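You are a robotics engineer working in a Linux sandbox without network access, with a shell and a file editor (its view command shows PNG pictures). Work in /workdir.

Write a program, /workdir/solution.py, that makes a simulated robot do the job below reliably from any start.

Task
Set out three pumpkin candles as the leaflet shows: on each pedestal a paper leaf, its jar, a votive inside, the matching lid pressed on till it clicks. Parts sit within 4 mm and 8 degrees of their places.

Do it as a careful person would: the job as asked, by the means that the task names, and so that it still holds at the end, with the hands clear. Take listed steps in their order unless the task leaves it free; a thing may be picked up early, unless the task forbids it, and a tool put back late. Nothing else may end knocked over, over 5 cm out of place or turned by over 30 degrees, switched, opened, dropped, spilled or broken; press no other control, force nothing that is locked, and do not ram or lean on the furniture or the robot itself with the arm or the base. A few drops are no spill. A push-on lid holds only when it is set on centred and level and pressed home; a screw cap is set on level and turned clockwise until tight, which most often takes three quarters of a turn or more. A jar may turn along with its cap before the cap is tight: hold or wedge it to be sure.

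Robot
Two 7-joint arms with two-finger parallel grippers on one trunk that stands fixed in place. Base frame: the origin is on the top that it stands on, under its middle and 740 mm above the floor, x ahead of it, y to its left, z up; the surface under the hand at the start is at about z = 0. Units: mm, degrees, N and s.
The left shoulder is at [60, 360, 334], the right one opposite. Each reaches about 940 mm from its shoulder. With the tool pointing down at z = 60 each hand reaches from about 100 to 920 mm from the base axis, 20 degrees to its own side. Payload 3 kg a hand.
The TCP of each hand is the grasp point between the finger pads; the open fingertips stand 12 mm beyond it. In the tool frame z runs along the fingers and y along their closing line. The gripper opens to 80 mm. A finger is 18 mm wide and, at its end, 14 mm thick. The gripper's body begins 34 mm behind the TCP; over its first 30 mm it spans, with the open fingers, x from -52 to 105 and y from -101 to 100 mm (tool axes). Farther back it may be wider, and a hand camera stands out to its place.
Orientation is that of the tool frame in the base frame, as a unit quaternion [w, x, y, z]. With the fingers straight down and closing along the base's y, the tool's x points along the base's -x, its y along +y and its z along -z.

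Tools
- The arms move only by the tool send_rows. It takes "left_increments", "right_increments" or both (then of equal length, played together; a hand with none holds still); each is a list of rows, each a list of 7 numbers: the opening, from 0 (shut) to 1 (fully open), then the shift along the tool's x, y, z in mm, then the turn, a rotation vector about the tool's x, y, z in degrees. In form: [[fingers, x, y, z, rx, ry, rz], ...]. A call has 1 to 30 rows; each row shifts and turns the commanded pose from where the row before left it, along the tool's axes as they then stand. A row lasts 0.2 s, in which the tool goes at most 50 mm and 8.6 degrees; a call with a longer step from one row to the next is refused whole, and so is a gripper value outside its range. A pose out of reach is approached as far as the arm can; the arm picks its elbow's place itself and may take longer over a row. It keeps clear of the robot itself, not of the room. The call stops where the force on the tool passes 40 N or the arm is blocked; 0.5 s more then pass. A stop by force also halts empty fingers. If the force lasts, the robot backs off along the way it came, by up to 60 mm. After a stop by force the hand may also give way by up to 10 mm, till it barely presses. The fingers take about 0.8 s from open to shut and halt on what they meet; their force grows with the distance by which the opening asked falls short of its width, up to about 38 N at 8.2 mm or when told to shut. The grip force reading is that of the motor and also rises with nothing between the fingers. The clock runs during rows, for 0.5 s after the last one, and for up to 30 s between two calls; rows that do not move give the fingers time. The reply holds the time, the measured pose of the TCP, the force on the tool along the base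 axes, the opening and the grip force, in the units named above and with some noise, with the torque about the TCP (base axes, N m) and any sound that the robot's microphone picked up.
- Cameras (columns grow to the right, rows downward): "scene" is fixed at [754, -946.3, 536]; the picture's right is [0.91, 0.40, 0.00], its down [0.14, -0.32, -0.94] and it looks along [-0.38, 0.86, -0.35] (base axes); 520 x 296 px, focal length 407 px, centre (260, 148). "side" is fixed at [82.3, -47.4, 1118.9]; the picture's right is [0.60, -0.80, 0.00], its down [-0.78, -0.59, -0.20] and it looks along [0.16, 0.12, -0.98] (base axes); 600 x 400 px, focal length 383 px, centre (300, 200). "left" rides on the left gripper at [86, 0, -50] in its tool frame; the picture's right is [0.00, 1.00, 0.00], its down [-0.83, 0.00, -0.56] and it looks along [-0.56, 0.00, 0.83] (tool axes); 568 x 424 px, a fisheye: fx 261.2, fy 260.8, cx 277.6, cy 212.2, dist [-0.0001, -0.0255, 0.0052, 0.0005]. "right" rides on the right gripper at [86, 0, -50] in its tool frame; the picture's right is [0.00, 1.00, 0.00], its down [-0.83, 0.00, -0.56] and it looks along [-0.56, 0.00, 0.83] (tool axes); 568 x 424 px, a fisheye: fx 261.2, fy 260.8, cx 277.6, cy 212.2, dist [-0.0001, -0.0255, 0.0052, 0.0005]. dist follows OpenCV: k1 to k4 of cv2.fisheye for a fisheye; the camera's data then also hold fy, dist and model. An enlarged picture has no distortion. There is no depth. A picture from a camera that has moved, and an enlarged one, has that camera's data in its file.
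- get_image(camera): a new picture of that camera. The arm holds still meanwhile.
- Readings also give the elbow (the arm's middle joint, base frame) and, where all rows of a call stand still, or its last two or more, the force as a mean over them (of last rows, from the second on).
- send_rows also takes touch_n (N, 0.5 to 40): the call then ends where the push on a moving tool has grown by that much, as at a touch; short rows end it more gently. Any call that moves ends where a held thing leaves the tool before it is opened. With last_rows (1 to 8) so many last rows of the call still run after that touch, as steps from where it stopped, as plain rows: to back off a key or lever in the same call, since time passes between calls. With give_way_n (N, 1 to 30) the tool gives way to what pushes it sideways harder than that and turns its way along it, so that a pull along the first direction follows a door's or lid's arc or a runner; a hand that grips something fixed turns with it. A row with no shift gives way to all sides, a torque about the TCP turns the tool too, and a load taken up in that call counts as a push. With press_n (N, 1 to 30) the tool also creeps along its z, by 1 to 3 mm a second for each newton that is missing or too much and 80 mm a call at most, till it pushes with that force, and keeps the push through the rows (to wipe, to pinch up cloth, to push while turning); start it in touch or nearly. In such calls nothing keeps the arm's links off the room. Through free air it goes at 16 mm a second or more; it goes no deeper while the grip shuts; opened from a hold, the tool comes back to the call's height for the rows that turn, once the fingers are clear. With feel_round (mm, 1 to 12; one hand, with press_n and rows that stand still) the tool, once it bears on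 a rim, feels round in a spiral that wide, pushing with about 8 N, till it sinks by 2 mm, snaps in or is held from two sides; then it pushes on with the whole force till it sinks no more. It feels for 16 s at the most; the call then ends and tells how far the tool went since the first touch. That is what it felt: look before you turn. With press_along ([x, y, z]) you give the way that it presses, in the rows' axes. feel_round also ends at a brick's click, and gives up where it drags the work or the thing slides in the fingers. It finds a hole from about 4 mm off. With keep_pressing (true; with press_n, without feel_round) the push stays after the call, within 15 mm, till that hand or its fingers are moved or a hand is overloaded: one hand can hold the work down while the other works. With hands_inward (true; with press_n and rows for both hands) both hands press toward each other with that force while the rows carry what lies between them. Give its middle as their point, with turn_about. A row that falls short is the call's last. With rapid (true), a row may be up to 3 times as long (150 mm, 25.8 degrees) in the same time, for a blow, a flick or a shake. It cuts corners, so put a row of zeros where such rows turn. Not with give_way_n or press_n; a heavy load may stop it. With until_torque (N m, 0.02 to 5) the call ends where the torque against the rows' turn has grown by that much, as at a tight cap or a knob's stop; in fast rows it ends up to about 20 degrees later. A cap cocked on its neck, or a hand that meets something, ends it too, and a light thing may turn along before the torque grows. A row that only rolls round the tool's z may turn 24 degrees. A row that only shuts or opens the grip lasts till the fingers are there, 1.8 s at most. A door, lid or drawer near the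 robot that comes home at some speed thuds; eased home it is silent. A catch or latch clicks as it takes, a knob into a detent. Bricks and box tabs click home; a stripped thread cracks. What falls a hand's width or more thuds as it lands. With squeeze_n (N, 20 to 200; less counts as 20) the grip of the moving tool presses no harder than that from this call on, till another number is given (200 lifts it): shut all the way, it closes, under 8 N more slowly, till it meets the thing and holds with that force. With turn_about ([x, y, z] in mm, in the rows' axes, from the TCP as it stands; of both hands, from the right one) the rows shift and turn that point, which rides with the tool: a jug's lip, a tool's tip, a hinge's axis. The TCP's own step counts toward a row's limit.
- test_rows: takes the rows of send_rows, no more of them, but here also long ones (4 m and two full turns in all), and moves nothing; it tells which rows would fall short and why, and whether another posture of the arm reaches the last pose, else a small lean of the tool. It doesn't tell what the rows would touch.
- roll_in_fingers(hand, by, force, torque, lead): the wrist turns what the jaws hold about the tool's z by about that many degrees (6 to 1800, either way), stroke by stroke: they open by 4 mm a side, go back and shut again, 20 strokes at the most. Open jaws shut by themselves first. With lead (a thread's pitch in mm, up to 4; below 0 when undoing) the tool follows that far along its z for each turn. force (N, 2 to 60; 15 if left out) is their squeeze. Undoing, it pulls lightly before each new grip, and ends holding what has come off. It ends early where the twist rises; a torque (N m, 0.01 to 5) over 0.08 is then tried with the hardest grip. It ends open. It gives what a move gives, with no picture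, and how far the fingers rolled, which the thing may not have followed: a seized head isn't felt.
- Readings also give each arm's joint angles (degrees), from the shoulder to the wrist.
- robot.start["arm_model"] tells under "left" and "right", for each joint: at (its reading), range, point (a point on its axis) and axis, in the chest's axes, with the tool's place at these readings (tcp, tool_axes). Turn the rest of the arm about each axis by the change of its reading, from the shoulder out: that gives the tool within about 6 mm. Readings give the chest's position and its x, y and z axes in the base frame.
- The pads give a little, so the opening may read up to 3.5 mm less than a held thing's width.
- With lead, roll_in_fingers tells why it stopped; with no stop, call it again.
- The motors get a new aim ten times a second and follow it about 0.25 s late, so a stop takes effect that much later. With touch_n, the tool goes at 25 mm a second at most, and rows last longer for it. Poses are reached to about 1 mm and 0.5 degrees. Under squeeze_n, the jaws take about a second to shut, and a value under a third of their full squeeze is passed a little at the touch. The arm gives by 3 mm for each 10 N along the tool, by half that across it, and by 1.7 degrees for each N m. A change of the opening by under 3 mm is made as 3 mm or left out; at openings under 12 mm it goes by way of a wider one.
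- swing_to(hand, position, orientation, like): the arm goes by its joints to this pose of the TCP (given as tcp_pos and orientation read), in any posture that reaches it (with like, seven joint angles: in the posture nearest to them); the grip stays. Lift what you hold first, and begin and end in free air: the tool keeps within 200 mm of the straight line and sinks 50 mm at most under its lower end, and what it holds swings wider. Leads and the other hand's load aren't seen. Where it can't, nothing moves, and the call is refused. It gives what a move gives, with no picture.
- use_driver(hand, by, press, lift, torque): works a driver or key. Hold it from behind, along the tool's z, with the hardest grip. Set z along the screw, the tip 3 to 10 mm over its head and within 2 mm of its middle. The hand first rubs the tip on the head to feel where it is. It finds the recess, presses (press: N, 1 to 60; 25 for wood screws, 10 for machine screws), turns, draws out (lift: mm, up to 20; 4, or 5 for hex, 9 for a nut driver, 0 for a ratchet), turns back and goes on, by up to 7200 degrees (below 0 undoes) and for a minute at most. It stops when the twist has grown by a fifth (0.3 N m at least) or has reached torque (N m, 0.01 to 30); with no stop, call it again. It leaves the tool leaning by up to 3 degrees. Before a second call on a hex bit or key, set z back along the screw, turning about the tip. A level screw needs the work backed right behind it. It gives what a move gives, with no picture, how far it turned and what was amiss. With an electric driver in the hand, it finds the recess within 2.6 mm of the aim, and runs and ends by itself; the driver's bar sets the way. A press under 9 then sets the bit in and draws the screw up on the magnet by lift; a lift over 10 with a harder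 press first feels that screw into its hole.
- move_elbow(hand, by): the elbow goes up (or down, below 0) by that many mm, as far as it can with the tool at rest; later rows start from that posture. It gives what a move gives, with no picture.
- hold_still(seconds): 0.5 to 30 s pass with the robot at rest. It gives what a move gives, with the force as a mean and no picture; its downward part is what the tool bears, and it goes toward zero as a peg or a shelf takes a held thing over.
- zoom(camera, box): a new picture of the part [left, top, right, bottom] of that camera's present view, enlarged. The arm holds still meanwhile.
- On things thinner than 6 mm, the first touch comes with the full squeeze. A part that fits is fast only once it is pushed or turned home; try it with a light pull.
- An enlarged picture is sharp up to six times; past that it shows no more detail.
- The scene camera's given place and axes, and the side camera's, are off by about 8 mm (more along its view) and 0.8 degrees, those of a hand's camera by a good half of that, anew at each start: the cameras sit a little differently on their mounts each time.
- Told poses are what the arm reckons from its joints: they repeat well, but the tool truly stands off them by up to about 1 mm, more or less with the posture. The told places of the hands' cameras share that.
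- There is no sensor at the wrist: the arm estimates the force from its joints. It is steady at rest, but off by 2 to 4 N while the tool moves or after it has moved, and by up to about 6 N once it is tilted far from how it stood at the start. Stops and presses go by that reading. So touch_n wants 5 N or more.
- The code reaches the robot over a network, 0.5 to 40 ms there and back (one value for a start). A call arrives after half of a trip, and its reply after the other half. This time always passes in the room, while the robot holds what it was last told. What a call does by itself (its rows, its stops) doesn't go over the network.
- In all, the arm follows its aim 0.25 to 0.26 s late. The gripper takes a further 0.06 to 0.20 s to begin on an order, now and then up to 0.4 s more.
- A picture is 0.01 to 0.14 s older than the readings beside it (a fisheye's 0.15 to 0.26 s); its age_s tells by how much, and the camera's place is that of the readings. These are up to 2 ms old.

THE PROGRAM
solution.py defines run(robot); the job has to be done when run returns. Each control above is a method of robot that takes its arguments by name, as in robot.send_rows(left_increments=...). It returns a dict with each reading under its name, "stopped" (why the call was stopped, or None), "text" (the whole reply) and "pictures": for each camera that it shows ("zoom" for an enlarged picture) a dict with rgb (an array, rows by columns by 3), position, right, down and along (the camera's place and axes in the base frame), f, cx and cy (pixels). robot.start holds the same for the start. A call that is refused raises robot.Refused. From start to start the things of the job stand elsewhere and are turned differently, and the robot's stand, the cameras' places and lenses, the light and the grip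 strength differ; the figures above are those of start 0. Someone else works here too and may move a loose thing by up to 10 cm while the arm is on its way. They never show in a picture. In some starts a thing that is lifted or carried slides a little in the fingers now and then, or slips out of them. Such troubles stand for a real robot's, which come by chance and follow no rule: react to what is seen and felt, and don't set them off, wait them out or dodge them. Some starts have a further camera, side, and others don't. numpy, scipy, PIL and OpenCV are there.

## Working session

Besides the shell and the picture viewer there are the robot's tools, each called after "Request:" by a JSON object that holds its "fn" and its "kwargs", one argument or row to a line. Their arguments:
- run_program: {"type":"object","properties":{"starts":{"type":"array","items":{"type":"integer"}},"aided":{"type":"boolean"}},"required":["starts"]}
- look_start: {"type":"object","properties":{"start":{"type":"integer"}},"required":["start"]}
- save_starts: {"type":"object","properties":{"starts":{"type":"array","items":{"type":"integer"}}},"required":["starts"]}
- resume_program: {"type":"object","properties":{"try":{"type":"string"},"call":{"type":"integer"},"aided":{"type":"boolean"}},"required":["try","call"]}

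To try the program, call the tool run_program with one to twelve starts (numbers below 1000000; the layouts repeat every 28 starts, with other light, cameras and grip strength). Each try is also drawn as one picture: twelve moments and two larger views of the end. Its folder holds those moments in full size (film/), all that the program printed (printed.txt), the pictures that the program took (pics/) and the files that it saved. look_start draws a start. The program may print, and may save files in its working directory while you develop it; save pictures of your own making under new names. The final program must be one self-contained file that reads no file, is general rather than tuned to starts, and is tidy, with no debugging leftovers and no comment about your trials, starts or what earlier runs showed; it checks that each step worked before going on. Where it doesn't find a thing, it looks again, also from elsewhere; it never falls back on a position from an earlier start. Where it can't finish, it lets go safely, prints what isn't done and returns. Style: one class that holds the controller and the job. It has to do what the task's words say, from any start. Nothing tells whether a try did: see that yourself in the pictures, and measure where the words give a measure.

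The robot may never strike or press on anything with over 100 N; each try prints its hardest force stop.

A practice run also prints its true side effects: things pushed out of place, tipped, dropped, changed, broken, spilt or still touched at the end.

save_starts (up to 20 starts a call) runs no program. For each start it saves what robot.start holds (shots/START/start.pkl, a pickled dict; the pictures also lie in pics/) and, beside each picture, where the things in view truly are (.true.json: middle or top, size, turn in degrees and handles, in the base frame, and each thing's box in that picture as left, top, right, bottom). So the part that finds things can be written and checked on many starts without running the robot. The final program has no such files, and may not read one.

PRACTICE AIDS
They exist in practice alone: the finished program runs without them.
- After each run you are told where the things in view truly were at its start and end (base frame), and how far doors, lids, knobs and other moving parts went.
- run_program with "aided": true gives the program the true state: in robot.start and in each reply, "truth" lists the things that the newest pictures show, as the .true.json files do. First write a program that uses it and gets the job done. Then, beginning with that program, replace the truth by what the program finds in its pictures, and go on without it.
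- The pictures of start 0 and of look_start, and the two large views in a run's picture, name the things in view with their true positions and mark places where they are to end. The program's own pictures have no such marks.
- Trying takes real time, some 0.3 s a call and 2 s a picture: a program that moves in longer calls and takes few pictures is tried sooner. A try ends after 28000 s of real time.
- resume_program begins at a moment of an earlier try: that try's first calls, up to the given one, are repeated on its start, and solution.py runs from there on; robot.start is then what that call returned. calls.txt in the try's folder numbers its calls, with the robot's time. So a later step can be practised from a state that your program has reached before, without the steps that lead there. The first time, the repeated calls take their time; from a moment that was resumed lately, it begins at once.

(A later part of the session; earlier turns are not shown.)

```bash
cd /workdir; sed -n 1,380p src/e_job.py
```

```text
# ---------------------------------------------------------------- the controller and the job

class CandleSetter:
    """Finds the parts with the hands' cameras and moves them one by one, checking each step.
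    One arm works at a time while the other is parked.  A step that goes wrong raises RuntimeError;
    the job then goes on from what is known to be done."""

    TRIES = 14                   # for each part
    GOOD = (2.3, 4.5)            # mm and degrees by which a part may be seen to miss its place,
    FAIR = (3.3, 6.8)            # the same where setting it down anew has not helped,
    BEARABLE = (3.8, 7.6)        # and for what already carries another part

    def __init__(self, robot):
        self.robot, self.state = robot, robot.start
        self.random = np.random.default_rng(0)
        self.clicked, self.at_rest = False, False
        chest = shift(*robot.start['chest position'])
        chest[:3, :3] = np.transpose(robot.start['chest axes'])
        self.arms = [Record(name=name, sign=sign, lens=make_view(robot.start['pictures'][name]),
                            shoulder=chest @ shift(*robot.start['arm_model'][name]['point'][1]),
                            mount=np.eye(4), table=None, opening=80, aim=None, load=None, grip=None)
                     for name, sign in (('left', -1), ('right', 1))]
        for arm in self.arms:
            arm.eye = inv(self.tool(arm)) @ arm.lens.told
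        self.active = self.arms[0]
        self.wall, self.raised, self.unseen = 540.0, [], np.ones(TOP.shape[:2])
        self.riser = Record(kind=RISER, colour='pale', pose=None, doubts=0)
        self.leaflet = Record(kind=LEAFLET, colour='pale', pose=None)
        stacks = [[(p.leaf, p.leaf_colour), (JAR, p.colour), (VOTIVE, 'pale'), (LID, p.colour)] for p in PLAN]
        self.parts = [Record(kind=stack[level][0], colour=stack[level][1], pedestal=pedestal, level=level,
                             pose=None, done=False, inspected=False, staged=False,
                             tries=0, misses=0, shunned=[])
                      for level in range(4) for pedestal, stack in zip(PLAN, stacks)]

    # ---- readings and moves

    def call(self, control, **arguments):
        try:
            reply = getattr(self.robot, control)(**arguments)
        except self.robot.Refused as refusal:
            raise RuntimeError(f'{control} was refused: {refusal}') from refusal
        self.clicked |= 'snap' in str(reply.get('heard'))
        if control in ('send_rows', 'swing_to', 'hold_still'):
            self.state, self.at_rest = reply, control == 'hold_still'
        return reply

    def tool(self, arm):
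        pose = shift(*self.state[f'{arm.name}_tcp_pos'])
        pose[:3, :3] = Rotation.from_quat(self.state[f'{arm.name}_orientation'], scalar_first=True).as_matrix()
        return pose

    def joints(self, arm):
        return np.array(self.state[f'{arm.name}_joint angles'])

    def width(self, arm):
        return self.state[f'{arm.name}_gripper_width']

    def other(self, arm):
        return self.arms[arm is self.arms[0]]

    def rows(self, arm, poses, stride):
        """Rows that take the tool straight to each pose in turn."""
        rows, tool = [], self.tool(arm) if arm.aim is None else arm.aim
        for pose in poses:
            step = step_between(tool, pose)
            count = int(max(size(step[:3]) / stride, size(step[3:]) / 5)) + 1
            for k in range(count):
                axes = nudged(tool, step * k / count)[:3, :3]
                rows.append([arm.opening / 80, *(step.reshape(2, 3) @ axes / count).ravel().tolist()])
            tool = pose
        return {f'{arm.name}_increments': rows}

    def glide(self, arm, poses, stride=20, **options):
        """Goes straight through the poses.  Tells whether something stopped the tool."""
        stopped = self.call('send_rows', **self.rows(arm, poses, stride), **options)['stopped']
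        arrived = not stopped and size(step_between(self.tool(arm), poses[-1])) < 1.6
        arm.aim = poses[-1] if arrived else None
        self.check_load(arm)
        return bool(stopped)

    def set_fingers(self, arm, opening, **options):
        arm.opening = opening
        self.call('send_rows', **{f'{arm.name}_increments': [[opening / 80] + [0] * 6]}, **options)

    def check_load(self, arm):
        part = arm.load
        if part and self.width(arm) < 0.55 * part.kind.hold.width:
            self.lose(part, self.tool(arm))
            arm.load = None
            raise RuntimeError('it slipped out of the fingers')

    def swing(self, arm, posture):
        """Takes the arm to a posture by a route that keeps clear of everything."""
        if np.abs(self.joints(arm) - posture).max() < 1:
            return
        balls = hand_balls(self.width(arm))
        if arm.load:
            balls = np.vstack([balls, carried(inv(arm.grip), arm.load.kind.balls)])
        unseen = 290 if self.leaflet.pose is None else 170 if self.riser.pose is None else 50
        solids = self.solids(arm, self.joints(self.other(arm))) + placed([TABLE], shift(z=unseen))
        stations = route(arm, self.joints(arm), posture, balls, solids, self.random)
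        for start, end in zip(stations, stations[1:]):
            steps = np.linspace(start, end, int(np.abs(end - start)[:6].max() / 50) + 2)
            for before, after in zip(steps, steps[1:]):
                if self.hop(arm, before, after):
                    self.hop(arm, self.joints(arm), before)
                    raise RuntimeError('the arm met something on its way')

    def hop(self, arm, before, after):
        """One short move by the joints; by rows along the same way if that is refused."""
        pose = tool_pose(arm, after)
        turn = Rotation.from_matrix(pose[:3, :3]).as_quat(scalar_first=True)
        try:
            reply = self.call('swing_to', hand=arm.name, position=pose[:3, 3].tolist(),
                              orientation=turn.tolist(), like=after.tolist())
        except RuntimeError:
            return any(self.glide(arm, [way], 35) for way in tool_pose(arm, np.linspace(before, after, 6)[1:]))
        arm.aim = None if reply['stopped'] else pose
        self.check_load(arm)
        return bool(reply['stopped'])

    def park(self, arm):
        if size(step_between(self.tool(arm), tool_pose(arm, PARKED))) > 10:
            self.swing(arm, PARKED)

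    def travel(self, arm, posture):
        self.park(self.other(arm))
        self.active = arm
        self.swing(arm, posture)

    # ---- the room

    def things(self):
        return [thing for thing in [self.riser, self.leaflet] + self.parts if thing.pose is not None]

    def structure(self):
        return POST + [solid for arm in self.arms for solid in placed(BASE, arm.shoulder)]

    def solids(self, arm, others_joints=PARKED, without=None):
        """All that the arm has to keep off."""
        frames = joint_frames(self.other(arm), others_joints)
        balls = np.vstack([link_balls(frames, {**UPPER_ARM, **FOREARM}),
                           carried(frames[-1], np.array([(0, 0, -70, 112.0)]))])
        return ([TABLE, block((-2000, 2000), (self.wall, 2000), (-500, 2000))] + self.structure()
                + [column(x, y, radius + 20, z - radius, z + radius) for x, y, z, radius in balls]
                + [solid for thing in self.things() if thing is not without
                   for solid in placed(thing.kind.solids, thing.pose)])

    def on_table(self, points):
        """How far inside the table's edges these points are.  The leaflet stands at the far edge."""
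        x, y = points[..., 0], points[..., 1]
        return np.minimum(self.leaflet.pose[0, 3] + 140 - x, 650 - np.abs(self.wall - 660 - y))

    def stack(self, part):
        return [other for other in self.parts if other.pedestal is part.pedestal]

    def goals(self, part):
        """The poses, all alike, in which a part is in its place.  A lid's stem points as in the
        leaflet, unless many tries have not got it on that way."""
        place = part.pedestal
        goal = self.riser.pose @ shift(place.x, 0, place.top)
        if part.level == 0:
            goal = goal @ spin(Z, place.turn) @ shift(place.beyond)
        elif part.kind is JAR:
            goal = goal @ shift(z=1)
        else:
            goal[:2, 3] = self.stack(part)[1].pose[:2, 3]
            goal = goal @ shift(z=7 if part.kind is VOTIVE else 42)
        return goal @ (JAR.turns if part.kind is LID and part.tries > 6 else part.kind.turns)

    def aims(self, part):
        """Where a part is set down: in its place, but a leaf that would touch an arm's base there
        is shifted and turned as little as keeps it off."""
        if part.level:
            return self.goals(part)
        x, y, yaw = lattice(np.linspace(-2.4, 2.4, 13), np.linspace(-2.4, 2.4, 13), range(-5, 6)).T
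        poses = self.goals(part) @ shift(x, y) @ spin(Z, yaw)
        blades = apply(poses, part.kind.layers[-1][0])[..., :2]
        room = np.min([size(blades - arm.shoulder[:2, 3]) for arm in self.arms], (0, 2))
        return poses[[np.argmin((np.hypot(x, y) / 4) ** 4 + (yaw / 8) ** 4 + np.maximum(SKIRT - room, 0) / 4)]]

    def miss(self, part):
        """By how many mm and degrees a part is off its place."""
        step = step_between(nearest(self.goals(part), part.pose), part.pose)
        return size(step[:3]), tilt(part.pose) if part.kind is VOTIVE else size(step[3:])

    # ---- looking

    def view(self, arm, target=None, radius=0):
        """A picture from the hand's camera, enlarged to a radius about the target if that fits in."""
        if not self.at_rest:
            self.call('hold_still', seconds=0.5)
        tool, lens, picture = self.tool(arm), arm.lens, None
        if target is not None:
            lens.pose = tool @ arm.eye
            half = max(47, lens.f[0] * np.arctan2(radius, size(target - lens.pose[:3, 3])))
            if half < 150:
                u, v = np.clip(project(lens, target), half, np.array(lens.shape[::-1]) - half).tolist()
                box = [u - half, v - half, u + half, v + half]
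                picture = self.call('zoom', camera=arm.name, box=[float(edge) for edge in box])['pictures']['zoom']
        if picture is None:
            picture = self.call('get_image', camera=arm.name)['pictures'][arm.name]
        view = make_view(picture, arm.mount, arm.table)
        if arm.table is None:
            view.table = arm.table = table_colour(view)
        hide(view, hand_pieces(self.width(arm)), tool, 0.8)
        hide(view, [bulk(solid) for solid in self.structure()], np.eye(4), 0.6)
        return view

    def hide_thing(self, view, thing, pose):
        large = thing.kind in (RISER, LEAFLET)
        pieces = [bulk(solid) for solid in thing.kind.solids] if large else sum(thing.kind.layers, [])
        hide(view, pieces, pose, 0.6)

    def view_of(self, arm, thing, pose, slack):
        """A picture of a thing that is expected at a pose, with what is in front of it left out."""
        middle = apply(pose, [thing.kind.middle])[0]
        view = self.view(arm, middle, thing.kind.reach * 1.15 + slack)
        if arm.load and arm.load is not thing:
            self.hide_thing(view, arm.load, self.tool(arm) @ inv(arm.grip))
        for other in self.things():
            higher = other.pose[2, 3] - pose[2, 3]
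            nearer = size(view.pose[:3, 3] - middle) - size(view.pose[:3, 3] - apply(other.pose, [other.kind.middle])[0])
            if other is thing or higher < -20 or (higher < 20 and nearer < 0):
                continue
            if thing.kind is VOTIVE and other.kind is JAR and size(other.pose[:3, 3] - pose[:3, 3]) < 15:
                view.open *= filled(view, [polygon(view, ring(20, 47.4), other.pose)])
            else:
                self.hide_thing(view, other, other.pose)
        return view

    def find_at(self, arm, part, pose, slack, level=False):
        """The pose of a part that is expected near this one, or None if it is not there."""
        middle = shift(*apply(pose, [part.kind.middle])[0])
        guesses = middle @ spin(Z, np.array([0, -12, 12])) @ inv(middle) @ pose
        found = recognise(self.view_of(arm, part, pose, slack), part.kind, part.colour, guesses, slack, level)
        if found.quality < part.kind.proof or found.shown < 0.2:
            return None
        return nearest(found.pose @ part.kind.turns, pose)

    def refind(self, arm, part, slack, level=False):
        """Measures a part anew where it is thought to be."""
        expected, part.pose = part.pose, self.find_at(arm, part, part.pose, slack, level)
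        if part.pose is None:
            self.lose(part, expected)
            raise RuntimeError(f'the {self.describe(part)} is not where it was')

    def see_riser(self, arm):
        """The riser's pose as it looks from here."""
        view = self.view_of(arm, self.riser, self.riser.pose, 100)
        found = fit([view], [colour_map(view, 'pale')], RISER, self.riser.pose, (4, 4, 0, 0, 0, 1.5), (6, 4, 3, 2, 1.5))
        if found.quality < 0.3 or size(step_between(self.riser.pose, found.pose)) > 4.5:
            self.riser.doubts += 1
            raise RuntimeError('the riser is not where it was')
        self.riser.doubts = 0
        return found.pose

    def scan(self, arm, slope):
        """Looks for all missing parts from where the arm stands."""
        wide = self.view(arm)
        for thing in self.things():
            self.hide_thing(wide, thing, thing.pose)
        near = size(TOP[..., :2] - wide.pose[:2, 3]) < slope * wide.pose[2, 3]
        self.unseen *= 1 - 0.8 * near * sample(wide, wide.open, TOP)
        for colour in ('red', 'green', 'blue', 'orange', 'pale'):
            alike = [part for part in self.parts if part.colour == colour]
            kinds = {id(part.kind): part.kind for part in alike}.values()
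            for spot in blobs(wide, colour, near & (self.on_table(TOP) > 35))[:10]:
                missing = [part for part in alike if part.pose is None and not part.done]
                if not missing or sample(wide, wide.open, spot[None, None]) < 0.5:
                    continue
                close = self.view(arm, spot, 100)
                found = max((recognise(close, kind, colour, shift(*spot[:2]) @ kind.rests, 26) for kind in kinds),
                            key=lambda result: result.evidence)
                part = next((part for part in missing if part.kind is found.kind), None)
                if part and found.quality > max(part.kind.proof, 0.45) and found.shown > 0.5:
                    part.pose = found.pose
                    self.hide_thing(wide, part, part.pose)

    def go_and_see(self, arms, target, poses, extra=0):
        """Takes one of the arms to the easiest of these tool poses from which its camera has a
        free view of the target, and returns that arm."""
        choices = []
        for arm in arms:
            sight = np.linspace((poses @ arm.eye)[:, :3, 3], target, 12)[:-3]
            blocked = np.any([distance(solid, sight) < 5 for solid in self.solids(arm)], (0, 1))
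            cost, begin = assess(arm, poses[:, None], self.width(arm), self.solids(arm) + placed([TABLE], shift(z=70)))
            cost += extra + 6 * blocked + size(begin - self.joints(arm)) / 150 + (arm is not self.active)
            choices.append((cost.min(), begin[cost.argmin()], arm))
        cost, posture, arm = min(choices, key=lambda choice: choice[0])
        if np.isinf(cost):
            raise RuntimeError('no place to look from')
        self.travel(arm, posture)
        return arm

    def find_large(self, thing, views, poses):
        """Finds the riser or the leaflet, among these poses, in views over the table."""
        kind, hues = thing.kind, [colour_map(view, 'pale') for view in views]
        guesses = locate(views, kind, poses) @ spin(Z, np.array([0, 180] if kind is RISER else [0]))
        found = max((fit(views, hues, kind, guess, (20, 20, 0, 0, 0, 8), (24, 18, 14, 10, 8, 6)) for guess in guesses),
                    key=lambda result: result.evidence)
        if found.quality < 0.15:
            raise RuntimeError(f'the {kind.name} was not found')
        thing.pose = found.pose

    def find_fixtures(self, posture):
        """Finds the wall, the leaflet and the riser from above, with both cameras."""
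        views = []
        for arm in self.arms:
            self.travel(arm, posture)
            views.append(self.view(arm))
        self.wall = table_edge(views[0]) + 10
        x, y, yaw = lattice(range(440, 800, 14), range(-500, 600, 14), range(-130, -45, 5)).T
        self.find_large(self.leaflet, views, shift(x, y) @ spin(Z, yaw))
        for view in views:
            self.hide_thing(view, self.leaflet, self.leaflet.pose)
        x, y, yaw = lattice(range(100, 660, 16), range(-520, 620, 16), range(0, 180, 6)).T
        self.find_large(self.riser, views, shift(x, y) @ spin(Z, yaw))

    def calibrate(self, arm):
        """Measures the riser, and how the camera sits on the hand, from three unlike sides."""
        views, stood = [], []
        targets = apply(self.riser.pose, lattice((-50, 0, 50), [0], [40]))
        for away in (320, 210, 210):
            poses = np.vstack([lookouts(target, away, (-5, 15, 30)) for target in targets])
            apart = [size(step_between(poses, earlier)[:, 3:]) for earlier in stood] or [0]
            self.go_and_see([arm], targets[1], poses, -np.minimum(np.min(apart, 0), 130) / 30)
            stood.append(self.tool(arm))
            views.append(self.view_of(arm, self.riser, self.riser.pose, 100))
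        hues = [colour_map(view, 'pale') for view in views]
        found = max((fit(views, hues, RISER, guess, (10, 10, 0.3, 0, 0, 3), (16, 12, 9, 6, 4, 3, 2, 2, 1.5),
                         mount_spread=(4, 4, 5, 0.5, 0.5, 0.5))
                     for guess in self.riser.pose @ spin(Z, np.array([0, 180]))), key=lambda result: result.evidence)
        if found.quality < 0.35:
            raise RuntimeError('the riser was not seen clearly')
        self.riser.pose, arm.mount = found.pose, found.mount

    def survey(self, posture):
        """Finds what can be seen from above, with the arms in this posture."""
        for arm in self.arms:
            tool = self.tool(arm)
            self.glide(arm, [shift(z=max(420 - tool[2, 3], 0)) @ tool], 40)
        self.find_fixtures(posture)
        for arm in self.arms[::-1]:
            self.calibrate(arm)
            self.travel(arm, posture)
            self.scan(arm, 0.9)

    def follow_riser(self):
        """Finds the riser anew; what stands on it has gone with it."""
        before, self.riser.doubts = self.riser.pose, 0
        self.find_fixtures(SURVEYING)
        for part in self.parts:
            if part.pose is not None and part.pose[2, 3] > 30:
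                part.pose = nearest(self.riser.pose @ spin(Z, np.array([0, 180])), before) @ inv(before) @ part.pose
        for arm in self.arms:
            self.calibrate(arm)

    def lose(self, part, pose):
        """Notes that a part is no longer where it was."""
        part.pose, part.done = None, False
        self.unseen = np.maximum(self.unseen, 0.15 + np.exp(-(size(TOP[..., :2] - pose[:2, 3]) / 150) ** 2))

    def seek(self, parts, looks):
        """Looks for missing parts, each time at the place where they most likely have gone unseen."""
        for _ in range(looks):
            if all(part.pose is not None for part in parts):
                return
            solids = self.structure() + [s for thing in self.things() for s in placed(thing.kind.solids, thing.pose)]
            free = np.min([distance(solid, TOP + [0, 0, 10]) for solid in solids], 0) > 20
            hope = blurred(self.unseen * free * (self.on_table(TOP) > 60), 12)
            target = TOP.reshape(-1, 3)[hope.argmax()] + [0, 0, 20]
            self.unseen *= 1 - 0.5 * (size(TOP - target) < 100)
            poses = np.vstack([lookouts(target, away, (5, 20, 34)) for away in (330, 450)])
            self.scan(self.go_and_see(self.arms, target, poses), 1.1)

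    # ---- planning

    def release_poses(self, part, targets, grips):
        """Where the tool lets go of a part.  The fingers do not fit into a jar: they take a votive
```

```bash
cd /workdir; sed -n 381,720p src/e_job.py; cat dev_tail.py mk.py ed.py
```

```text
        down until they are just above the rim."""
        tools = targets @ grips
        if part.kind is VOTIVE and targets[..., 2, 3].min() > 20:
            tips = apply(grips, [(-9, 0, 12), (9, 0, 12)])[..., 2].min(-1)
            tools = shift(z=np.maximum(44 - tips, 0)) @ tools
        return tools

    def reach(self, arm, part, contacts, grips):
        """The cost of taking or leaving a part at each of these tool poses, and the posture to begin from."""
        ways = approach(contacts)
        load = carried(ways @ inv(grips)[..., None, :, :], part.kind.balls)
        cost, begin = assess(arm, ways, part.kind.hold.opening, self.solids(arm, without=part), load)
        for other, contact, penalty in part.shunned:
            if other is arm:
                apart = size(step_between(contacts, contact))
                cost += np.where(apart < 8, penalty, 6.0 * (apart < 25))
        return cost, begin

    def spots(self, part, rest):
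        """Poses at open spots of the table for a part that lies as rest does, and their costs."""
        points = lattice(range(180, 620, 40), range(-440, 480, 40), [20])
        solids = self.solids(self.active, without=part)[1:]
        room = np.min([distance(solid, points) for solid in solids], 0) - part.kind.reach
        cost = np.where((room > 25) & (self.on_table(points) > 120), np.maximum(1 - room / 110, 0) * 3, np.inf)
        for place in self.raised:
            cost += 4 * np.maximum(1 - size(points - place) / 300, 0)
        cost += size(points[:, :2] - [400, 0]) / 250 + self.random.uniform(0, 0.5, len(points))
        best = [k for k in np.argsort(cost)[:16] if np.isfinite(cost[k])]
        if not best:
            raise RuntimeError('no free spot on the table')
        middle = apply(rest, [part.kind.middle])[0]
        turned = all_round(shift(*-middle[:2]) @ rest, 30)
        return (shift(*points[best, :2].T)[:, None] @ turned).reshape(-1, 4, 4), np.repeat(cost[best], len(turned))

    def boxed_in(self, part):
        """Whether no grip will reach a part once the parts before it are in their places."""
        poses = [other.pose for other in self.parts]
        for other in self.parts:
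            if other.level < part.level:
                other.pose = self.goals(other)[0]
        grips = part.kind.hold.grips
        costs = [self.reach(arm, part, part.pose @ grips, grips)[0] for arm in self.arms]
        for other, pose in zip(self.parts, poses):
            other.pose = pose
        return np.isinf(costs).all()

    def plan(self, part, aside=False):
        """Chooses the arm and the grip for a part.  If no good grip serves both where it lies and at
        its place, it is first set down at a spot from which one does.  None if no grip reaches it."""
        hold, period = part.kind.hold, 360 / len(self.goals(part))
        alike = (hold.stance[:, None] == hold.stance) & ((hold.yaw[:, None] - hold.yaw) % period == 0)
        contacts, releases = part.pose @ hold.grips, self.release_poses(part, self.goals(part)[0], hold.grips)
        steep = np.where(np.abs(contacts[:, 2, 1]) > 0.35, np.inf, 3 * (1 + contacts[:, 2, 2]))
        choices = []
        for arm in self.arms:
            take, begin = self.reach(arm, part, contacts, hold.grips)
            leave = np.where(alike, self.reach(arm, part, releases, hold.grips)[0], np.inf).min(1)
            choices += [Record(arm=arm, grip=grip, posture=posture, take=a, leave=b, spots=None)
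                        for grip, posture, a, b in zip(hold.grips, begin, take + hold.cost + steep, leave + hold.cost)]
        takers = sorted((c for c in choices if np.isfinite(c.take)), key=lambda c: c.take)
        leavers = sorted((c for c in choices if np.isfinite(c.leave)), key=lambda c: c.leave)
        if not leavers:
            raise RuntimeError('no grip reaches its place')
        if not takers:
            return None
        direct = min(takers, key=lambda c: c.take + c.leave + 0.3 * (c.arm is not self.active))
        good = direct.take + direct.leave < takers[0].take + leavers[0].leave + (20 if part.staged else 7)
        if good and not aside:
            return direct
        spots, cost = self.spots(part, np.eye(4))
        onward = np.min([c.leave + self.reach(c.arm, part, spots @ c.grip, c.grip)[0] for c in leavers[:30:6]], 0)
        for choice in takers[:12]:
            if np.isfinite(self.reach(choice.arm, part, spots @ choice.grip, choice.grip)[0] + onward).any():
                choice.spots = spots, cost + onward
                return choice
        if np.isfinite(direct.leave) and not aside:
            return direct
        takers[0].spots = self.spots(part, part.pose)
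        return takers[0]

    # ---- handling

    def descend(self, arm, part, contact, above=7):
        """Brings the tool to just above a pose of contact, and returns the way back up."""
        way = approach(contact)
        clear = gaps(carried(way, hand_balls(part.kind.hold.opening)), self.solids(arm, without=part)).min() > -2.5
        verdict = self.call('test_rows', **self.rows(arm, [way[2], contact], 20))
        if not clear or 'every row is in reach' not in verdict['text']:
            part.shunned.append((arm, contact, np.inf))
            raise RuntimeError('the way down is not clear')
        if self.glide(arm, [way[2]], touch_n=12) or self.glide(arm, [shift(z=above) @ contact], touch_n=8):
            part.shunned.append((arm, contact, 12))
            self.glide(arm, [way[1], way[0]])
            raise RuntimeError('the hand met something on its way down')
        return [way[2], way[0]]

    def hover(self, arm, part, posture):
        """Takes the open hand over a part and finds the part again from there."""
        self.park(self.other(arm))
        self.set_fingers(arm, part.kind.hold.opening)
        self.travel(arm, posture)
        expected = part.pose
        self.refind(arm, part, 14)
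        off = size(step_between(expected, part.pose))
        if off > 20:
            raise RuntimeError('it lies otherwise than it seemed')
        if part.inspected and off < 4:
            part.pose = expected
        part.inspected = False

    def drag(self, part):
        """Slides a leaf whose stalk no grip reaches into the open, under the fingertips."""
        angles = np.radians(np.arange(0, 360, 20))
        slides = shift(60 * np.cos(angles), 60 * np.sin(angles))
        solids = self.solids(self.active, without=part)[1:]
        stalks = carried(slides @ part.pose @ part.kind.hold.grips[0], np.zeros((1, 4)))
        blades = carried(slides @ part.pose, part.kind.balls)
        slide = slides[np.argmax(gaps(stalks, solids).min(1) + 3 * np.minimum(gaps(blades, solids).min(1), 10))]
        choices = []
        for arm in self.arms:
            cost, begin = self.reach(arm, part, shift(z=4) @ part.pose @ FINGERTIPS, FINGERTIPS)
            cost += self.reach(arm, part, shift(z=4) @ slide @ part.pose @ FINGERTIPS, FINGERTIPS)[0]
            cost += gaps(carried(FINGERTIPS, hand_balls(part.kind.hold.opening)), part.kind.solids[-1:])[:, 0] < 5
            choices.append((cost.min(), begin[cost.argmin()], FINGERTIPS[cost.argmin()], arm))
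        cost, posture, touch, arm = min(choices, key=lambda choice: choice[0])
        if np.isinf(cost):
            raise RuntimeError('no grip reaches it')
        self.hover(arm, part, posture)
        self.descend(arm, part, shift(z=4) @ part.pose @ touch)
        self.glide(arm, [shift(z=-12) @ part.pose @ touch], 3, touch_n=6)
        self.glide(arm, [slide @ self.tool(arm)], 5, press_n=7, press_along=self.downward(arm))
        self.glide(arm, approach(self.tool(arm))[2::-2])
        part.pose = slide @ part.pose
        self.refind(arm, part, 30)

    def pick(self, arm, part, grip, posture):
        hold = part.kind.hold
        self.hover(arm, part, posture)
        contact = part.pose @ grip
        way_up = self.descend(arm, part, contact)
        self.glide(arm, [contact], 4, touch_n=8)
        self.set_fingers(arm, 0, squeeze_n=hold.squeeze)
        if abs(self.width(arm) - hold.width) > 2 + 0.12 * hold.width:
            part.shunned.append((arm, contact, 6))
            self.set_fingers(arm, hold.opening)
            self.glide(arm, way_up)
            raise RuntimeError('the fingers did not close on it')
        short = inv(contact) @ self.tool(arm)
        short[1, 3] = 0    # the closing fingers have centred the part
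        arm.load, arm.grip, part.pose = part, grip @ short, None
        self.glide(arm, way_up)

    def measure_grip(self, arm):
        """Looks whether the load has slid in the fingers.  Tells whether it was made out."""
        part = arm.load
        view = self.view_of(arm, part, self.tool(arm) @ inv(arm.grip), 8)
        tool, hue = self.tool(arm), colour_map(view, part.colour)
        same = fit([view], [hue], part.kind, tool @ inv(arm.grip), (0.8, 0.8, 0.8, 1, 1, 1), (2, 1.5, 1, 1), tool)
        starts = [shift(z=-drop) @ tool @ spin(Y, angle) @ inv(arm.grip) for drop in (0, 4, 8) for angle in (0, -10, 10)]
        slid = max((fit([view], [hue], part.kind, pose, (3, 0.7, 3, 2, 5, 5), (4, 3, 2, 1.5, 1, 1), tool)
                    for pose in starts), key=lambda result: result.quality)
        if slid.quality > max(same.quality + 0.15, 0.45):
            arm.grip = inv(slid.pose) @ tool
        return max(same.quality, slid.quality) > 0.35

    def measure_support(self, arm, part):
        """Looks at what the part is to be set on or into."""
        if part.level >= 2:
            self.refind(arm, self.stack(part)[1], 8)
        else:
            self.see_riser(arm)

    def downward(self, arm):
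        return (-self.tool(arm)[2, :3]).tolist()

    def press(self, arm):
        """Presses a lid straight down until it clicks, feeling for the mouth if need be."""
        still, arm.aim = {f'{arm.name}_increments': [[0] * 7] * 6}, None
        for options in ({'press_n': 18}, {'press_n': 26, 'feel_round': 3}):
            if not self.clicked:
                self.call('send_rows', **still, press_along=self.downward(arm), **options)

    def place(self, arm, spots=None):
        """Sets the load in its place, or down at the best of these spots with their costs."""
        part = arm.load
        targets, extra = spots or (self.aims(part), 0)
        cost, begin = self.reach(arm, part, self.release_poses(part, targets, arm.grip), arm.grip)
        best = np.argmin(cost + extra + size(begin - self.joints(arm)) / 300)
        if np.isinf(cost[best]):
            raise RuntimeError('it cannot be set down from this grip')
        self.travel(arm, begin[best])
        target = targets[best]
        if not self.measure_grip(arm) and spots is None:
            raise RuntimeError('it is not held as it should be')
        if spots is None:
            self.measure_support(arm, part)
            target = self.aims(part)[best]
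        contact = self.release_poses(part, target, arm.grip)
        self.clicked = False
        way_up = self.descend(arm, part, contact)
        last = 1 if part.level == 0 else 0 if part.kind is VOTIVE and spots is None else -4
        self.glide(arm, [shift(z=last) @ contact], 2, touch_n=6)
        if part.kind is LID and spots is None:
            self.press(arm)
        arm.load, part.pose = None, target
        self.set_fingers(arm, part.kind.hold.opening)
        self.glide(arm, way_up)
        if spots is None:
            self.judge(part)
        else:
            part.staged = True
            self.refind(arm, part, 10)

    def put_down(self, arm, spots):
        """Sets the load down where it is meant to go or, failing that, somewhere on the table."""
        for attempt in range(6):
            try:
                return self.place(arm, spots if attempt < 2 else self.spots(arm.load, np.eye(4)))
            except RuntimeError as setback:
                if not arm.load:
                    raise
                print(f'{self.describe(arm.load)}: {setback}')
        part, tool = arm.load, self.tool(arm)
        self.glide(arm, [shift(z=-tool[2, 3]) @ tool], touch_n=6)
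        arm.load = None
        self.set_fingers(arm, part.kind.hold.opening)
        self.lose(part, tool)
        self.glide(arm, [tool])

    def inspect(self, parts):
        """Measures parts of one pedestal from straight above, against the riser.  What is not made
        out is looked for again from other sides."""
        middle = apply(parts[0].pose, [parts[0].kind.middle])[0]
        poses, extra = lookouts(middle, 240, (27, 34, 41)), 0
        for part in parts:
            part.inspected = False
        for slack in (10, 25, 45):
            arm = self.go_and_see(self.arms, middle, poses, extra)
            extra += 20 * (size(step_between(poses, self.tool(arm))[:, 3:]) < 70)
            correction = self.riser.pose @ inv(self.see_riser(arm))
            for part in parts:
                pose = None if part.inspected else self.find_at(arm, part, part.pose, slack, level=True)
                if pose is not None:
                    part.pose, part.inspected = correction @ pose, True
            if all(part.inspected for part in parts):
                return
        part = next(part for part in parts if not part.inspected)
        self.lose(part, part.pose)
        raise RuntimeError(f'the {self.describe(part)} is not on its pedestal')

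    def confirm(self, part, limits):
        off, turned = self.miss(part)
        part.done = off < limits[0] and turned < limits[1]
        if not part.done:
            part.misses += 1
            raise RuntimeError(f'the {self.describe(part)} sits {off:.1f} mm and {turned:.0f} degrees off')

    def judge(self, part):
        """Checks that a part which has just been set down is in its place.  A votive that is seen
        in its jar goes with the jar from then on."""
        leaf, jar, votive, lid = self.stack(part)
        self.inspect([jar, leaf] if part is jar else [part])
        if part is lid:
            part.done = self.clicked
            if not part.done:
                raise RuntimeError('it did not click')
        elif part is votive:
            part.done, part.pose = True, None
        else:
            if part is jar:
                self.confirm(leaf, self.BEARABLE)
            self.confirm(part, self.GOOD if part.misses < 2 else self.FAIR)
            if votive.done:
                votive.pose = self.goals(votive)[0]
                self.judge(votive)

    # ---- the job

    def describe(self, part):
        colour = {'pale': 'white'}.get(part.colour, part.colour)
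        if part.kind is VOTIVE:
            return 'votive for the ' + self.describe(self.stack(part)[1])
        return f'{colour} {part.kind.name}'

    def next_part(self):
        """All leaves come first, then the jars, the votives and the lids."""
        due = [part for part in self.parts if not part.done and part.tries < self.TRIES
               and all(below.done for below in self.stack(part)[:part.level])]
        return min(due, key=lambda part: (part.level, part.tries // 3), default=None)

    def advance(self, part, aside=False):
        """Takes a part one move nearer to its place, or only aside to an open spot."""
        self.seek([part], 4)
        if part.pose is None:
            raise RuntimeError('it was not found')
        jar = self.stack(part)[1]
        if part.level == 0 and jar.pose is not None and size(jar.pose[:3, 3] - part.pose[:3, 3]) < 40:
            part, aside, jar.done = jar, True, False
        choice = self.plan(part, aside)
        if choice:
            self.pick(choice.arm, part, choice.grip, choice.posture)
            self.put_down(choice.arm, choice.spots)
        elif part.level == 0:
            self.drag(part)
        else:
            raise RuntimeError('no grip reaches it')

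    def attempt(self, name, step, *arguments):
        try:
            step(*arguments)
        except RuntimeError as setback:
            print(f'{name}: {setback}')
            return False
        return True

    def run(self):
        postures_above = SURVEYING + np.outer([0, -20, 20, -35], np.eye(7)[0])
        if any(self.attempt('survey', self.survey, posture) for posture in postures_above):
            self.attempt('survey', self.seek, self.parts, 10)
            self.raised = [leaf.pose[:3, 3] for leaf in self.parts[:3] if leaf.pose is not None]
            for part in self.parts[3:]:
                for _ in range(3):
                    if part.pose is not None and self.boxed_in(part):
                        self.attempt(self.describe(part), self.advance, part, True)
            while part := self.next_part():
                if self.riser.doubts > 1:
                    self.attempt('riser', self.follow_riser)
                part.tries += 1
                self.attempt(self.describe(part), self.advance, part)
            self.attempt('parking', self.park, self.active)
        undone = [self.describe(part) for part in self.parts if not part.done]
        print('Not done: ' + ', '.join(undone) if undone else 'All three candles are set out.')


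def run(robot):
    CandleSetter(robot).run()


import pickle, time, traceback, copy
class Tap:
    def __init__(s, robot):
        s.robot, s.start, s.Refused = robot, robot.start, robot.Refused; s.log = []; s.keep('start', {}, robot.start)
    def keep(s, name, k, r):
        s.log.append((name, k, {**r, 'pictures': {c: {a: b for a, b in p.items() if a != 'rgb'} for c, p in r.get('pictures', {}).items()}} if isinstance(r, dict) else str(r)))
    def __getattr__(s, name):
        def call(**k):
            try: r = getattr(s.robot, name)(**k)
            except s.Refused as e: s.keep(name, k, e); raise
            s.keep(name, k, r); return r
        return call
EVENTS = []
def snap(c):
    T = [c.riser, c.leaflet] + c.parts
    ix = lambda t: next((i for i, o in enumerate(T) if o is t), None)
    return copy.deepcopy(dict(n=len(c.robot.log), cpu=time.process_time(), wall=c.wall, active=c.active.name,
        things=[{k: v for k, v in vars(t).items() if k not in ('kind', 'pedestal', 'shunned')} for t in T],
        arms=[{**{k: v for k, v in vars(a).items() if k not in ('lens', 'load')}, 'load': ix(a.load)} for a in c.arms]))
def traced(name):
    f = getattr(CandleSetter, name)
    def g(c, *a, **k):
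        T = [c.riser, c.leaflet] + c.parts
        def enc(x):
            for i, o in enumerate(T):
                if o is x: return ('T', i)
            for i, o in enumerate(c.arms):
                if o is x: return ('A', i)
            return copy.deepcopy(x) if isinstance(x, (np.ndarray, int, float, str)) else None
        e = dict(name=name, args=[enc(x) for x in a], kw={n: enc(x) for n, x in k.items()}, before=snap(c)); EVENTS.append(e)
        try: r = f(c, *a, **k); e['result'] = enc(r); return r
        except RuntimeError as x: e['error'] = str(x); raise
        finally: e['after'] = snap(c)
    setattr(CandleSetter, name, g)
for _n in ('find_at', 'measure_grip', 'measure_support', 'calibrate', 'scan', 'find_fixtures', 'advance', 'pick', 'place', 'descend', 'press', 'plan', 'see_riser', 'seek', 'drag', 'judge', 'inspect'):
    if hasattr(CandleSetter, _n): traced(_n)
def run(robot):
    tap = Tap(robot)
    try:
        CandleSetter(tap).run()
        if 'truth' in robot.start:
            for cam in ('scene', 'left', 'right'): tap.get_image(camera=cam)
    except Exception: print(traceback.format_exc()[-900:])
    finally: pickle.dump((tap.log, EVENTS), open('log.pkl', 'wb'))
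import sys
src=''.join(open(f'/workdir/src/{n}.py').read() for n in('a_head','b_vision','c_things','d_arm','e_job'))
if sys.argv[1:]!=['final']:src+=open('/workdir/dev_tail.py').read()
open('/workdir/solution.py','w').write(src);compile(src,'solution.py','exec')
class Ed:
    def __init__(s,n):s.p=f'/workdir/src/{n}.py';s.s=open(s.p).read()
    def __enter__(s):return s
    def __exit__(s,t,*a):
        if t is None:open(s.p,'w').write(s.s)
    def __call__(s,a,b):
        assert s.s.count(a)>=1,a
        s.s=s.s.replace(a,b,1)
    def span(s,a,b,new):
        i=s.s.index(a);j=s.s.index(b,i);s.s=s.s[:i]+new+s.s[j:]
```

```bash
cd /workdir; cat rp.py sc.py m_pad2.py t_pl.py lib.py; ls runs | tail -20
```

```text
"""replay helpers"""
from lib import *
import os
class Run:
    def __init__(s,name):
        s.dir=name if os.path.isdir(str(name)) else glob.glob(f'runs/{name}*')[0]
        d=pickle.load(open(s.dir+'/log.pkl','rb'));s.log,s.events=d if isinstance(d,tuple) else (d,[])
        files=sorted(f for f in glob.glob(s.dir+'/pics/*.png') if not os.path.basename(f).startswith('000'))
        s.file=dict(zip([i for i,(n,k,r) in enumerate(s.log) if n in('zoom','get_image') and isinstance(r,dict)],files))
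    def reply(s,i):
        n,k,r=s.log[i]
        if isinstance(r,str):return r
        return {**r,'pictures':{c:{**p,'rgb':cv2.imread(s.file[i] if i else f'{s.dir}/pics/000_{c}.png')[:,:,::-1]} for c,p in r['pictures'].items()}}
    def truth(s,i,thing,near=None):
        """true record of a thing, from the newest picture up to call i"""
        for j in range(min(i,len(s.log))-1,-1,-1):
            r=s.log[j][2]
            if isinstance(r,dict) and r.get('pictures') and 'truth' in r:
                c=[t for t in r['truth'] if kind_of(t['name'])[0] is thing.kind and kind_of(t['name'])[1]==thing.colour]
                if c:return min(c,key=lambda t:0 if near is None else size(np.array(t['centre'])-near[:3,3]))
                if near is not None and thing.kind is not RISER:return None
    def setter(s,snap,cls=None):
        c=(cls or CandleSetter)(Player(s,snap['n']));T=[c.riser,c.leaflet]+c.parts;c.T=T
        for t,d in zip(T,snap['things']):vars(t).update(pickle.loads(pickle.dumps(d)))
        for a,d in zip(c.arms,snap['arms']):vars(a).update({**d,'load':None if d['load'] is None else T[d['load']]})
        c.wall=snap['wall'];c.active=c.arms[snap['active']=='right']
        for n,k,r in s.log[:snap['n']]:
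            if n in('send_rows','swing_to','hold_still') and isinstance(r,dict):c.state,c.at_rest=r,n=='hold_still'
        return c
    def args(s,c,e):return [(c.T if x[0]=='T' else c.arms)[x[1]] if isinstance(x,tuple) else x for x in e['args']]
class Refused(Exception):pass
class Player:
    Refused=Refused
    def __init__(s,run,n=1):s.run,s.n,s.start=run,n,run.reply(0)
    def __getattr__(s,name):
        def call(**k):
            ok=(name,) if name not in('zoom','get_image') else('zoom','get_image')
            while s.run.log[s.n][0] not in ok:s.n+=1
            r=s.run.reply(s.n);s.n+=1
            if isinstance(r,str):raise Refused(r)
            if len(ok)>1:s.last=p=next(iter(r['pictures'].values()));r['pictures']={c:p for c in('zoom','left','right')}
            return r
        return call
MID={'leaf':14,'jar':24,'votive':19,'lid':25,'riser':37.5,'leaflet':133}
def err(thing,pose,t):
    if pose is None:return 'None'
    if t is None:return 'no truth'
    k=thing.kind;x={id(MAPLE):.6,id(OAK):-.8,id(BIRCH):1}.get(id(k),0)
    d=apply(pose,[(x,0,MID[k.name])])[0]-t['centre'];per=360/len(getattr(k,'turns',[0]))
    y=0 if k is VOTIVE else (heading(pose)-t['yaw']+per/2)%per-per/2
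    return f"{d[0]:5.1f}{d[1]:5.1f}{d[2]:5.1f} y{y:5.1f} t{tilt(pose):3.0f}/{t['tilt']:.0f}"
def nm(t):return t.colour[:3]+t.kind.name[:3]
def report(R,only=None,lo=0,hi=9999):
    for e in sorted(R.events,key=lambda e:(e['after']['n'],-e['before']['n'])):
        n=e['name']
        if not lo<=e['after']['n']<=hi:continue
        if 'error' in e and n in('advance','place') and not(n=='advance' and any(o.get('error')==e['error'] and o['name']=='place' and o['after']['n']==e['after']['n'] for o in R.events)):print('     !!',e['error'][:60])
        if n=='plan' and 'error' not in e:print('--')
        if only and n not in only:continue
        if n in('advance','plan','pick','place','descend','seek','press','drag','judge','measure_support','inspect'):
            if 'error' in e and n=='advance':pass
            continue
        c=R.setter(e['after']);a=R.args(c,e);i=e['after']['n'];h=f"{i:4d} {n[:9]:9s} {a[0].name[0] if a and hasattr(a[0],'name') else ' '}"
        if n=='find_at':print(h,nm(a[1]),err(a[1],e.get('result'),R.truth(i,a[1],a[2])))
        elif n=='measure_grip':
            p=a[0].load;P=c.tool(a[0])@inv(a[0].grip);t=R.truth(i,p,P);g=e['before']['arms'][a[0].name=='right']['grip']
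            print(h,nm(p),err(p,P,t),'| blind',err(p,c.tool(a[0])@inv(g),t),e.get('error',''))
        elif n in('calibrate','find_fixtures') or n=='measure_support' and a[1].level<2:
            print(h,'riser ',err(c.riser,c.riser.pose,R.truth(i,c.riser)),step_between(np.eye(4),a[0].mount).round(2) if n=='calibrate' else '',e.get('error',''))
        elif n=='see_riser':print(h,'riser ',err(c.riser,e.get('result'),R.truth(i,c.riser)))
        elif n=='scan':
            for t,b in zip(c.T,e['before']['things']):
                if b['pose'] is None and t.pose is not None:print(h,nm(t),err(t,t.pose,R.truth(i,t)) if t.kind is not VOTIVE else t.pose[:3,3])
def moves(R,a,b):
    for i in range(a,b):
        n,k,r=R.log[i]
        if isinstance(r,str):print(i,n,'REFUSED',r);continue
        if n not in('send_rows','swing_to','test_rows'):continue
        if n=='test_rows':print(i,r['text'][:150]);continue
        h=k.get('hand') or ('left' if 'left_increments' in k else 'right')
        print(i,n[:5],h[0],len(k.get(h+'_increments',[])),{a:b for a,b in k.items() if a in('touch_n','press_n','feel_round','squeeze_n')},np.array(r[h+'_tcp_pos']),'F',np.array(r[h+'_contact_force']),'w',r[h+'_gripper_width'],r['stopped'] or '',r.get('heard') or '')
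if __name__=='__main__':report(Run(sys.argv[1]),sys.argv[4:],*map(int,sys.argv[2:4]))
"""end state of aided runs against the goal"""
from rp import *
def score(name):
    R=Run(name);T={}
    for n,k,r in R.log[-3:]:
        for t in r.get('truth',[]):
            T[t['name']+(str(np.round(np.array(t['centre'][:2])/30)) if 'votive' in t['name'] else '')]=t
    ri=T['grey candle riser'];Rz=shift(*ri['centre'][:2])@spin(Z,ri['yaw']);o=[];bad=0
    for p,col in zip(PLAN,('white','orange','blue')):
        for kind,nme,z in((p.leaf,p.leaf_colour+' ',0),(JAR,col+' pumpkin jar',1),(LID,col+' jar lid',42)):
            t=next((t for n,t in T.items() if n.startswith(nme) and kind_of(t['name'])[0] is kind),None)
            if t is None:o.append('?');continue
            G=Rz@shift(p.x,0,p.top+z)
            if z==0:G=G@spin(Z,p.turn)@shift(p.beyond+{id(MAPLE):.6,id(OAK):-.8,id(BIRCH):1}[id(kind)])
            d=np.array(t['centre'])-G[:3,3]-[0,0,MID[kind.name]];per=360/len(kind.turns);y=(t['yaw']-heading(G)+per/2)%per-per/2
            w=size(d)>3.5 or abs(y)>6.5 or t['tilt']>3;bad+=w
            o.append(f"{size(d):.1f}/{abs(y):.0f}"+('!' if w else ''))
        o.append('|')
    print(R.dir[5:],' '.join(o),f"t={R.log[-1][2].get('time_s',0):.0f}")
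for n in sys.argv[1:]:
    for d in sorted(glob.glob(f'runs/{n}*')):
        try:score(d)
        except Exception as x:print(d,'ERR',repr(x))
from rp import *
def padkind(g,w):
    xf,xb,zt,ztop,t0,t1=g
    p=np.array([(x,w/2+y,z) for x in(xf,xb) for y,z in((0,zt),(t0,zt),(0,ztop),(t1,ztop))])
    return Record(layers=[[p,p*[1,-1,1]]],stress=1.,trust=0.,middle=(0,0,0),reach=w/2+14)
g=[9.2,-9.1,9.1,-5.5,9.5,9.2]
R=Run(sys.argv[1]);last=[e for e in R.events if e['name']=='calibrate'][-1];c=R.setter(last['after'])
for arm in c.arms:
  for i in sorted(R.file):
    n,k,r=R.log[i]
    if k['camera']!=arm.name or n!='get_image' or i>len(R.log)-4:continue
    c.state=[x[2] for x in R.log[:i] if x[0]=='hold_still'][-1];T=c.tool(arm);v=make_view(R.reply(i)['pictures'][arm.name],arm.mount)
    f=fit([v],[0*v.open],padkind(g,c.width(arm)),T,(3,3,3,.01,.01,.01),(4,3,2,1.5,1),T@arm.eye)
    print(i,arm.name[0],c.width(arm),(step_between(T,f.pose)[:3]@(T@arm.eye)[:3,:3]).round(2).tolist(),round(f.quality,2),'eye',step_between(arm.eye,inv(T)@v.told)[:3],'tilt',round(tilt(T@DOWN)))
"""where placement errors come from"""
from rp import *
def run(name):
    R=Run(name)
    for e in sorted(R.events,key=lambda e:e['before']['n']):
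        if e['name']!='place':continue
        sub=[o for o in R.events if e['before']['n']<=o['before']['n'] and o['after']['n']<=e['after']['n'] and o is not e]
        d=[o for o in sub if o['name']=='descend'];j=[o for o in sub if o['name']=='judge'];m=[o for o in sub if o['name']=='measure_grip']
        if not j:continue
        c=R.setter(d[0]['before']);arm,p,contact=R.args(c,d[0]);g=arm.grip;goal=nearest(c.goals(p),contact@inv(g))
        P=c.tool(arm)@inv(g);tg=R.truth(m[0]['after']['n'],p,P);ge=err(p,P,tg)
        c2=R.setter(j[0]['after']);p2=c2.T[d[0]['args'][1][1]]
        t=R.truth(j[0]['after']['n'],p,goal)
        # tool at release
        k=next(i for i in range(d[0]['after']['n'],j[0]['before']['n']) if R.log[i][0]=='send_rows' and list(R.log[i][1].values())[0][0][0]>0)
        c.state=R.log[k-1][2];T=c.tool(arm)
        lean=np.degrees(np.arccos(-g[2,2]));yaw=heading(g@spin(Y,180))
        seen=step_between(goal,p2.pose)[[0,1,5]] if p2.pose is not None else None
        print(name[-2:],f"{k:4d}",arm.name[0],nm(p),f"lean{lean:3.0f} yaw{yaw:5.0f} grip[{ge}] tool",step_between(contact,T)[:3],'true-goal',err(p,goal,t).replace('-','~').replace('~','-')[:23],'(neg) seen',seen,e.get('error','')[:8])
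for n in sys.argv[1:]:run(n)
import time,sys,glob,pickle,json
SRC=''.join(open(f'/workdir/src/{n}.py').read() for n in('a_head','b_vision','c_things','d_arm','e_job'))
exec(compile(SRC,'/workdir/v/all.py','exec'));open('/workdir/v/all.py','w').write(SRC)
np.set_printoptions(suppress=True,precision=1,linewidth=200)
from mont import mont
def kind_of(n):
    col={'white':'pale','votive':'pale','grey':'pale','candle':'pale'}.get(n.split()[0],n.split()[0]);w=n.split()[-1]
    if w=='rest':return None,None
    return {'jar':JAR,'lid':LID,'candle':VOTIVE,'riser':RISER,'leaflet':LEAFLET}.get(w) or {'red':MAPLE,'orange':OAK,'green':BIRCH}[col],col
def draw(rgb,v,kind,pose,im=None,col=(0,255,0)):
    im=rgb[:,:,::-1].copy() if im is None else im;cam=aimed(v,apply(pose,[kind.middle])[0],kind.reach*1.8,kind.reach/100)
    for u in np.clip(project(v,contour(cam,kind,pose,5).points),-1e3,2e3):cv2.circle(im,(int(u[0]*16),int(u[1]*16)),14,col,-1,shift=4)
    return im
010_start40
010_start43
010_start45
010_start48
010_start51
010_start54
011_start0
012_start0
013_start60
013_start66
013_start75
013_start79
014_start103
014_start106
014_start108
014_start85
014_start88
014_start89
014_start93
014_start99
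```

```bash
cd /workdir; python sc.py 014; ls runs/014_start106 runs/014_start106/film; cat runs/014_start106/printed.txt | head -30
```

```text
014_start103 738.0/102! 512.4/7! 484.9/142! | 0.8/0 3.0/0 3.0/1 | 1.2/1 2.2/3 2.2/1 | t=0
014_start106 2.2/0 4.2/2! 4.2/2! | 1.7/0 3.1/0 3.1/1 | 2.2/0 5.8/3! 5.8/0! | t=0
014_start108 1.6/0 1.7/1 544.3/101! | 1.3/0 2.0/2 2.0/2 | 4.1/2! 6.4/4! 6.4/4! | t=0
014_start85 1.1/1 2.2/2 2.2/0 | 2.6/0 2.2/1 2.2/0 | 0.2/0 0.0/0 0.0/1 | t=0
014_start88 1.9/1 143.2/18! 508.8/54! | 1.8/0 1.9/1 1.9/2 | 1.4/1 1.0/1 1.0/1 | t=0
014_start89 0.7/1 1.7/2 1.7/1 | 0.4/0 1.4/0 1.4/2 | 0.3/1 1.0/0 1.0/0 | t=0
014_start93 1.3/2 0.5/1 0.5/1 | 0.1/0 0.5/0 0.5/0 | 1.9/1 2.2/1 2.2/1 | t=0
014_start99 0.8/0 2.6/1 2.6/0 | 2.3/0 5.6/4! 5.6/12! | 2.2/0 4.1/0! 4.1/1! | t=0
runs/014_start106:
calls.txt
film
film.png
log.pkl
pics
printed.txt
solution.py

runs/014_start106/film:
00_0s.png
01_35s.png
02_67s.png
03_102s.png
04_144s.png
05_181s.png
06_251s.png
07_310s.png
08_427s.png
09_589s.png
10_664s.png
11_727s.png
orange leaf: the orange leaf is not where it was
orange jar: the way down is not clear
orange jar: the orange jar sits 2.9 mm and 4 degrees off
blue jar: the fingers did not close on it
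blue jar: the blue jar is not where it was
blue jar: the blue jar sits 2.6 mm and 1 degrees off
blue jar: the blue jar sits 5.3 mm and 2 degrees off
blue jar: the blue jar sits 7.7 mm and 2 degrees off
blue jar: the blue jar sits 6.1 mm and 1 degrees off
white lid: it did not click
All three candles are set out.
```

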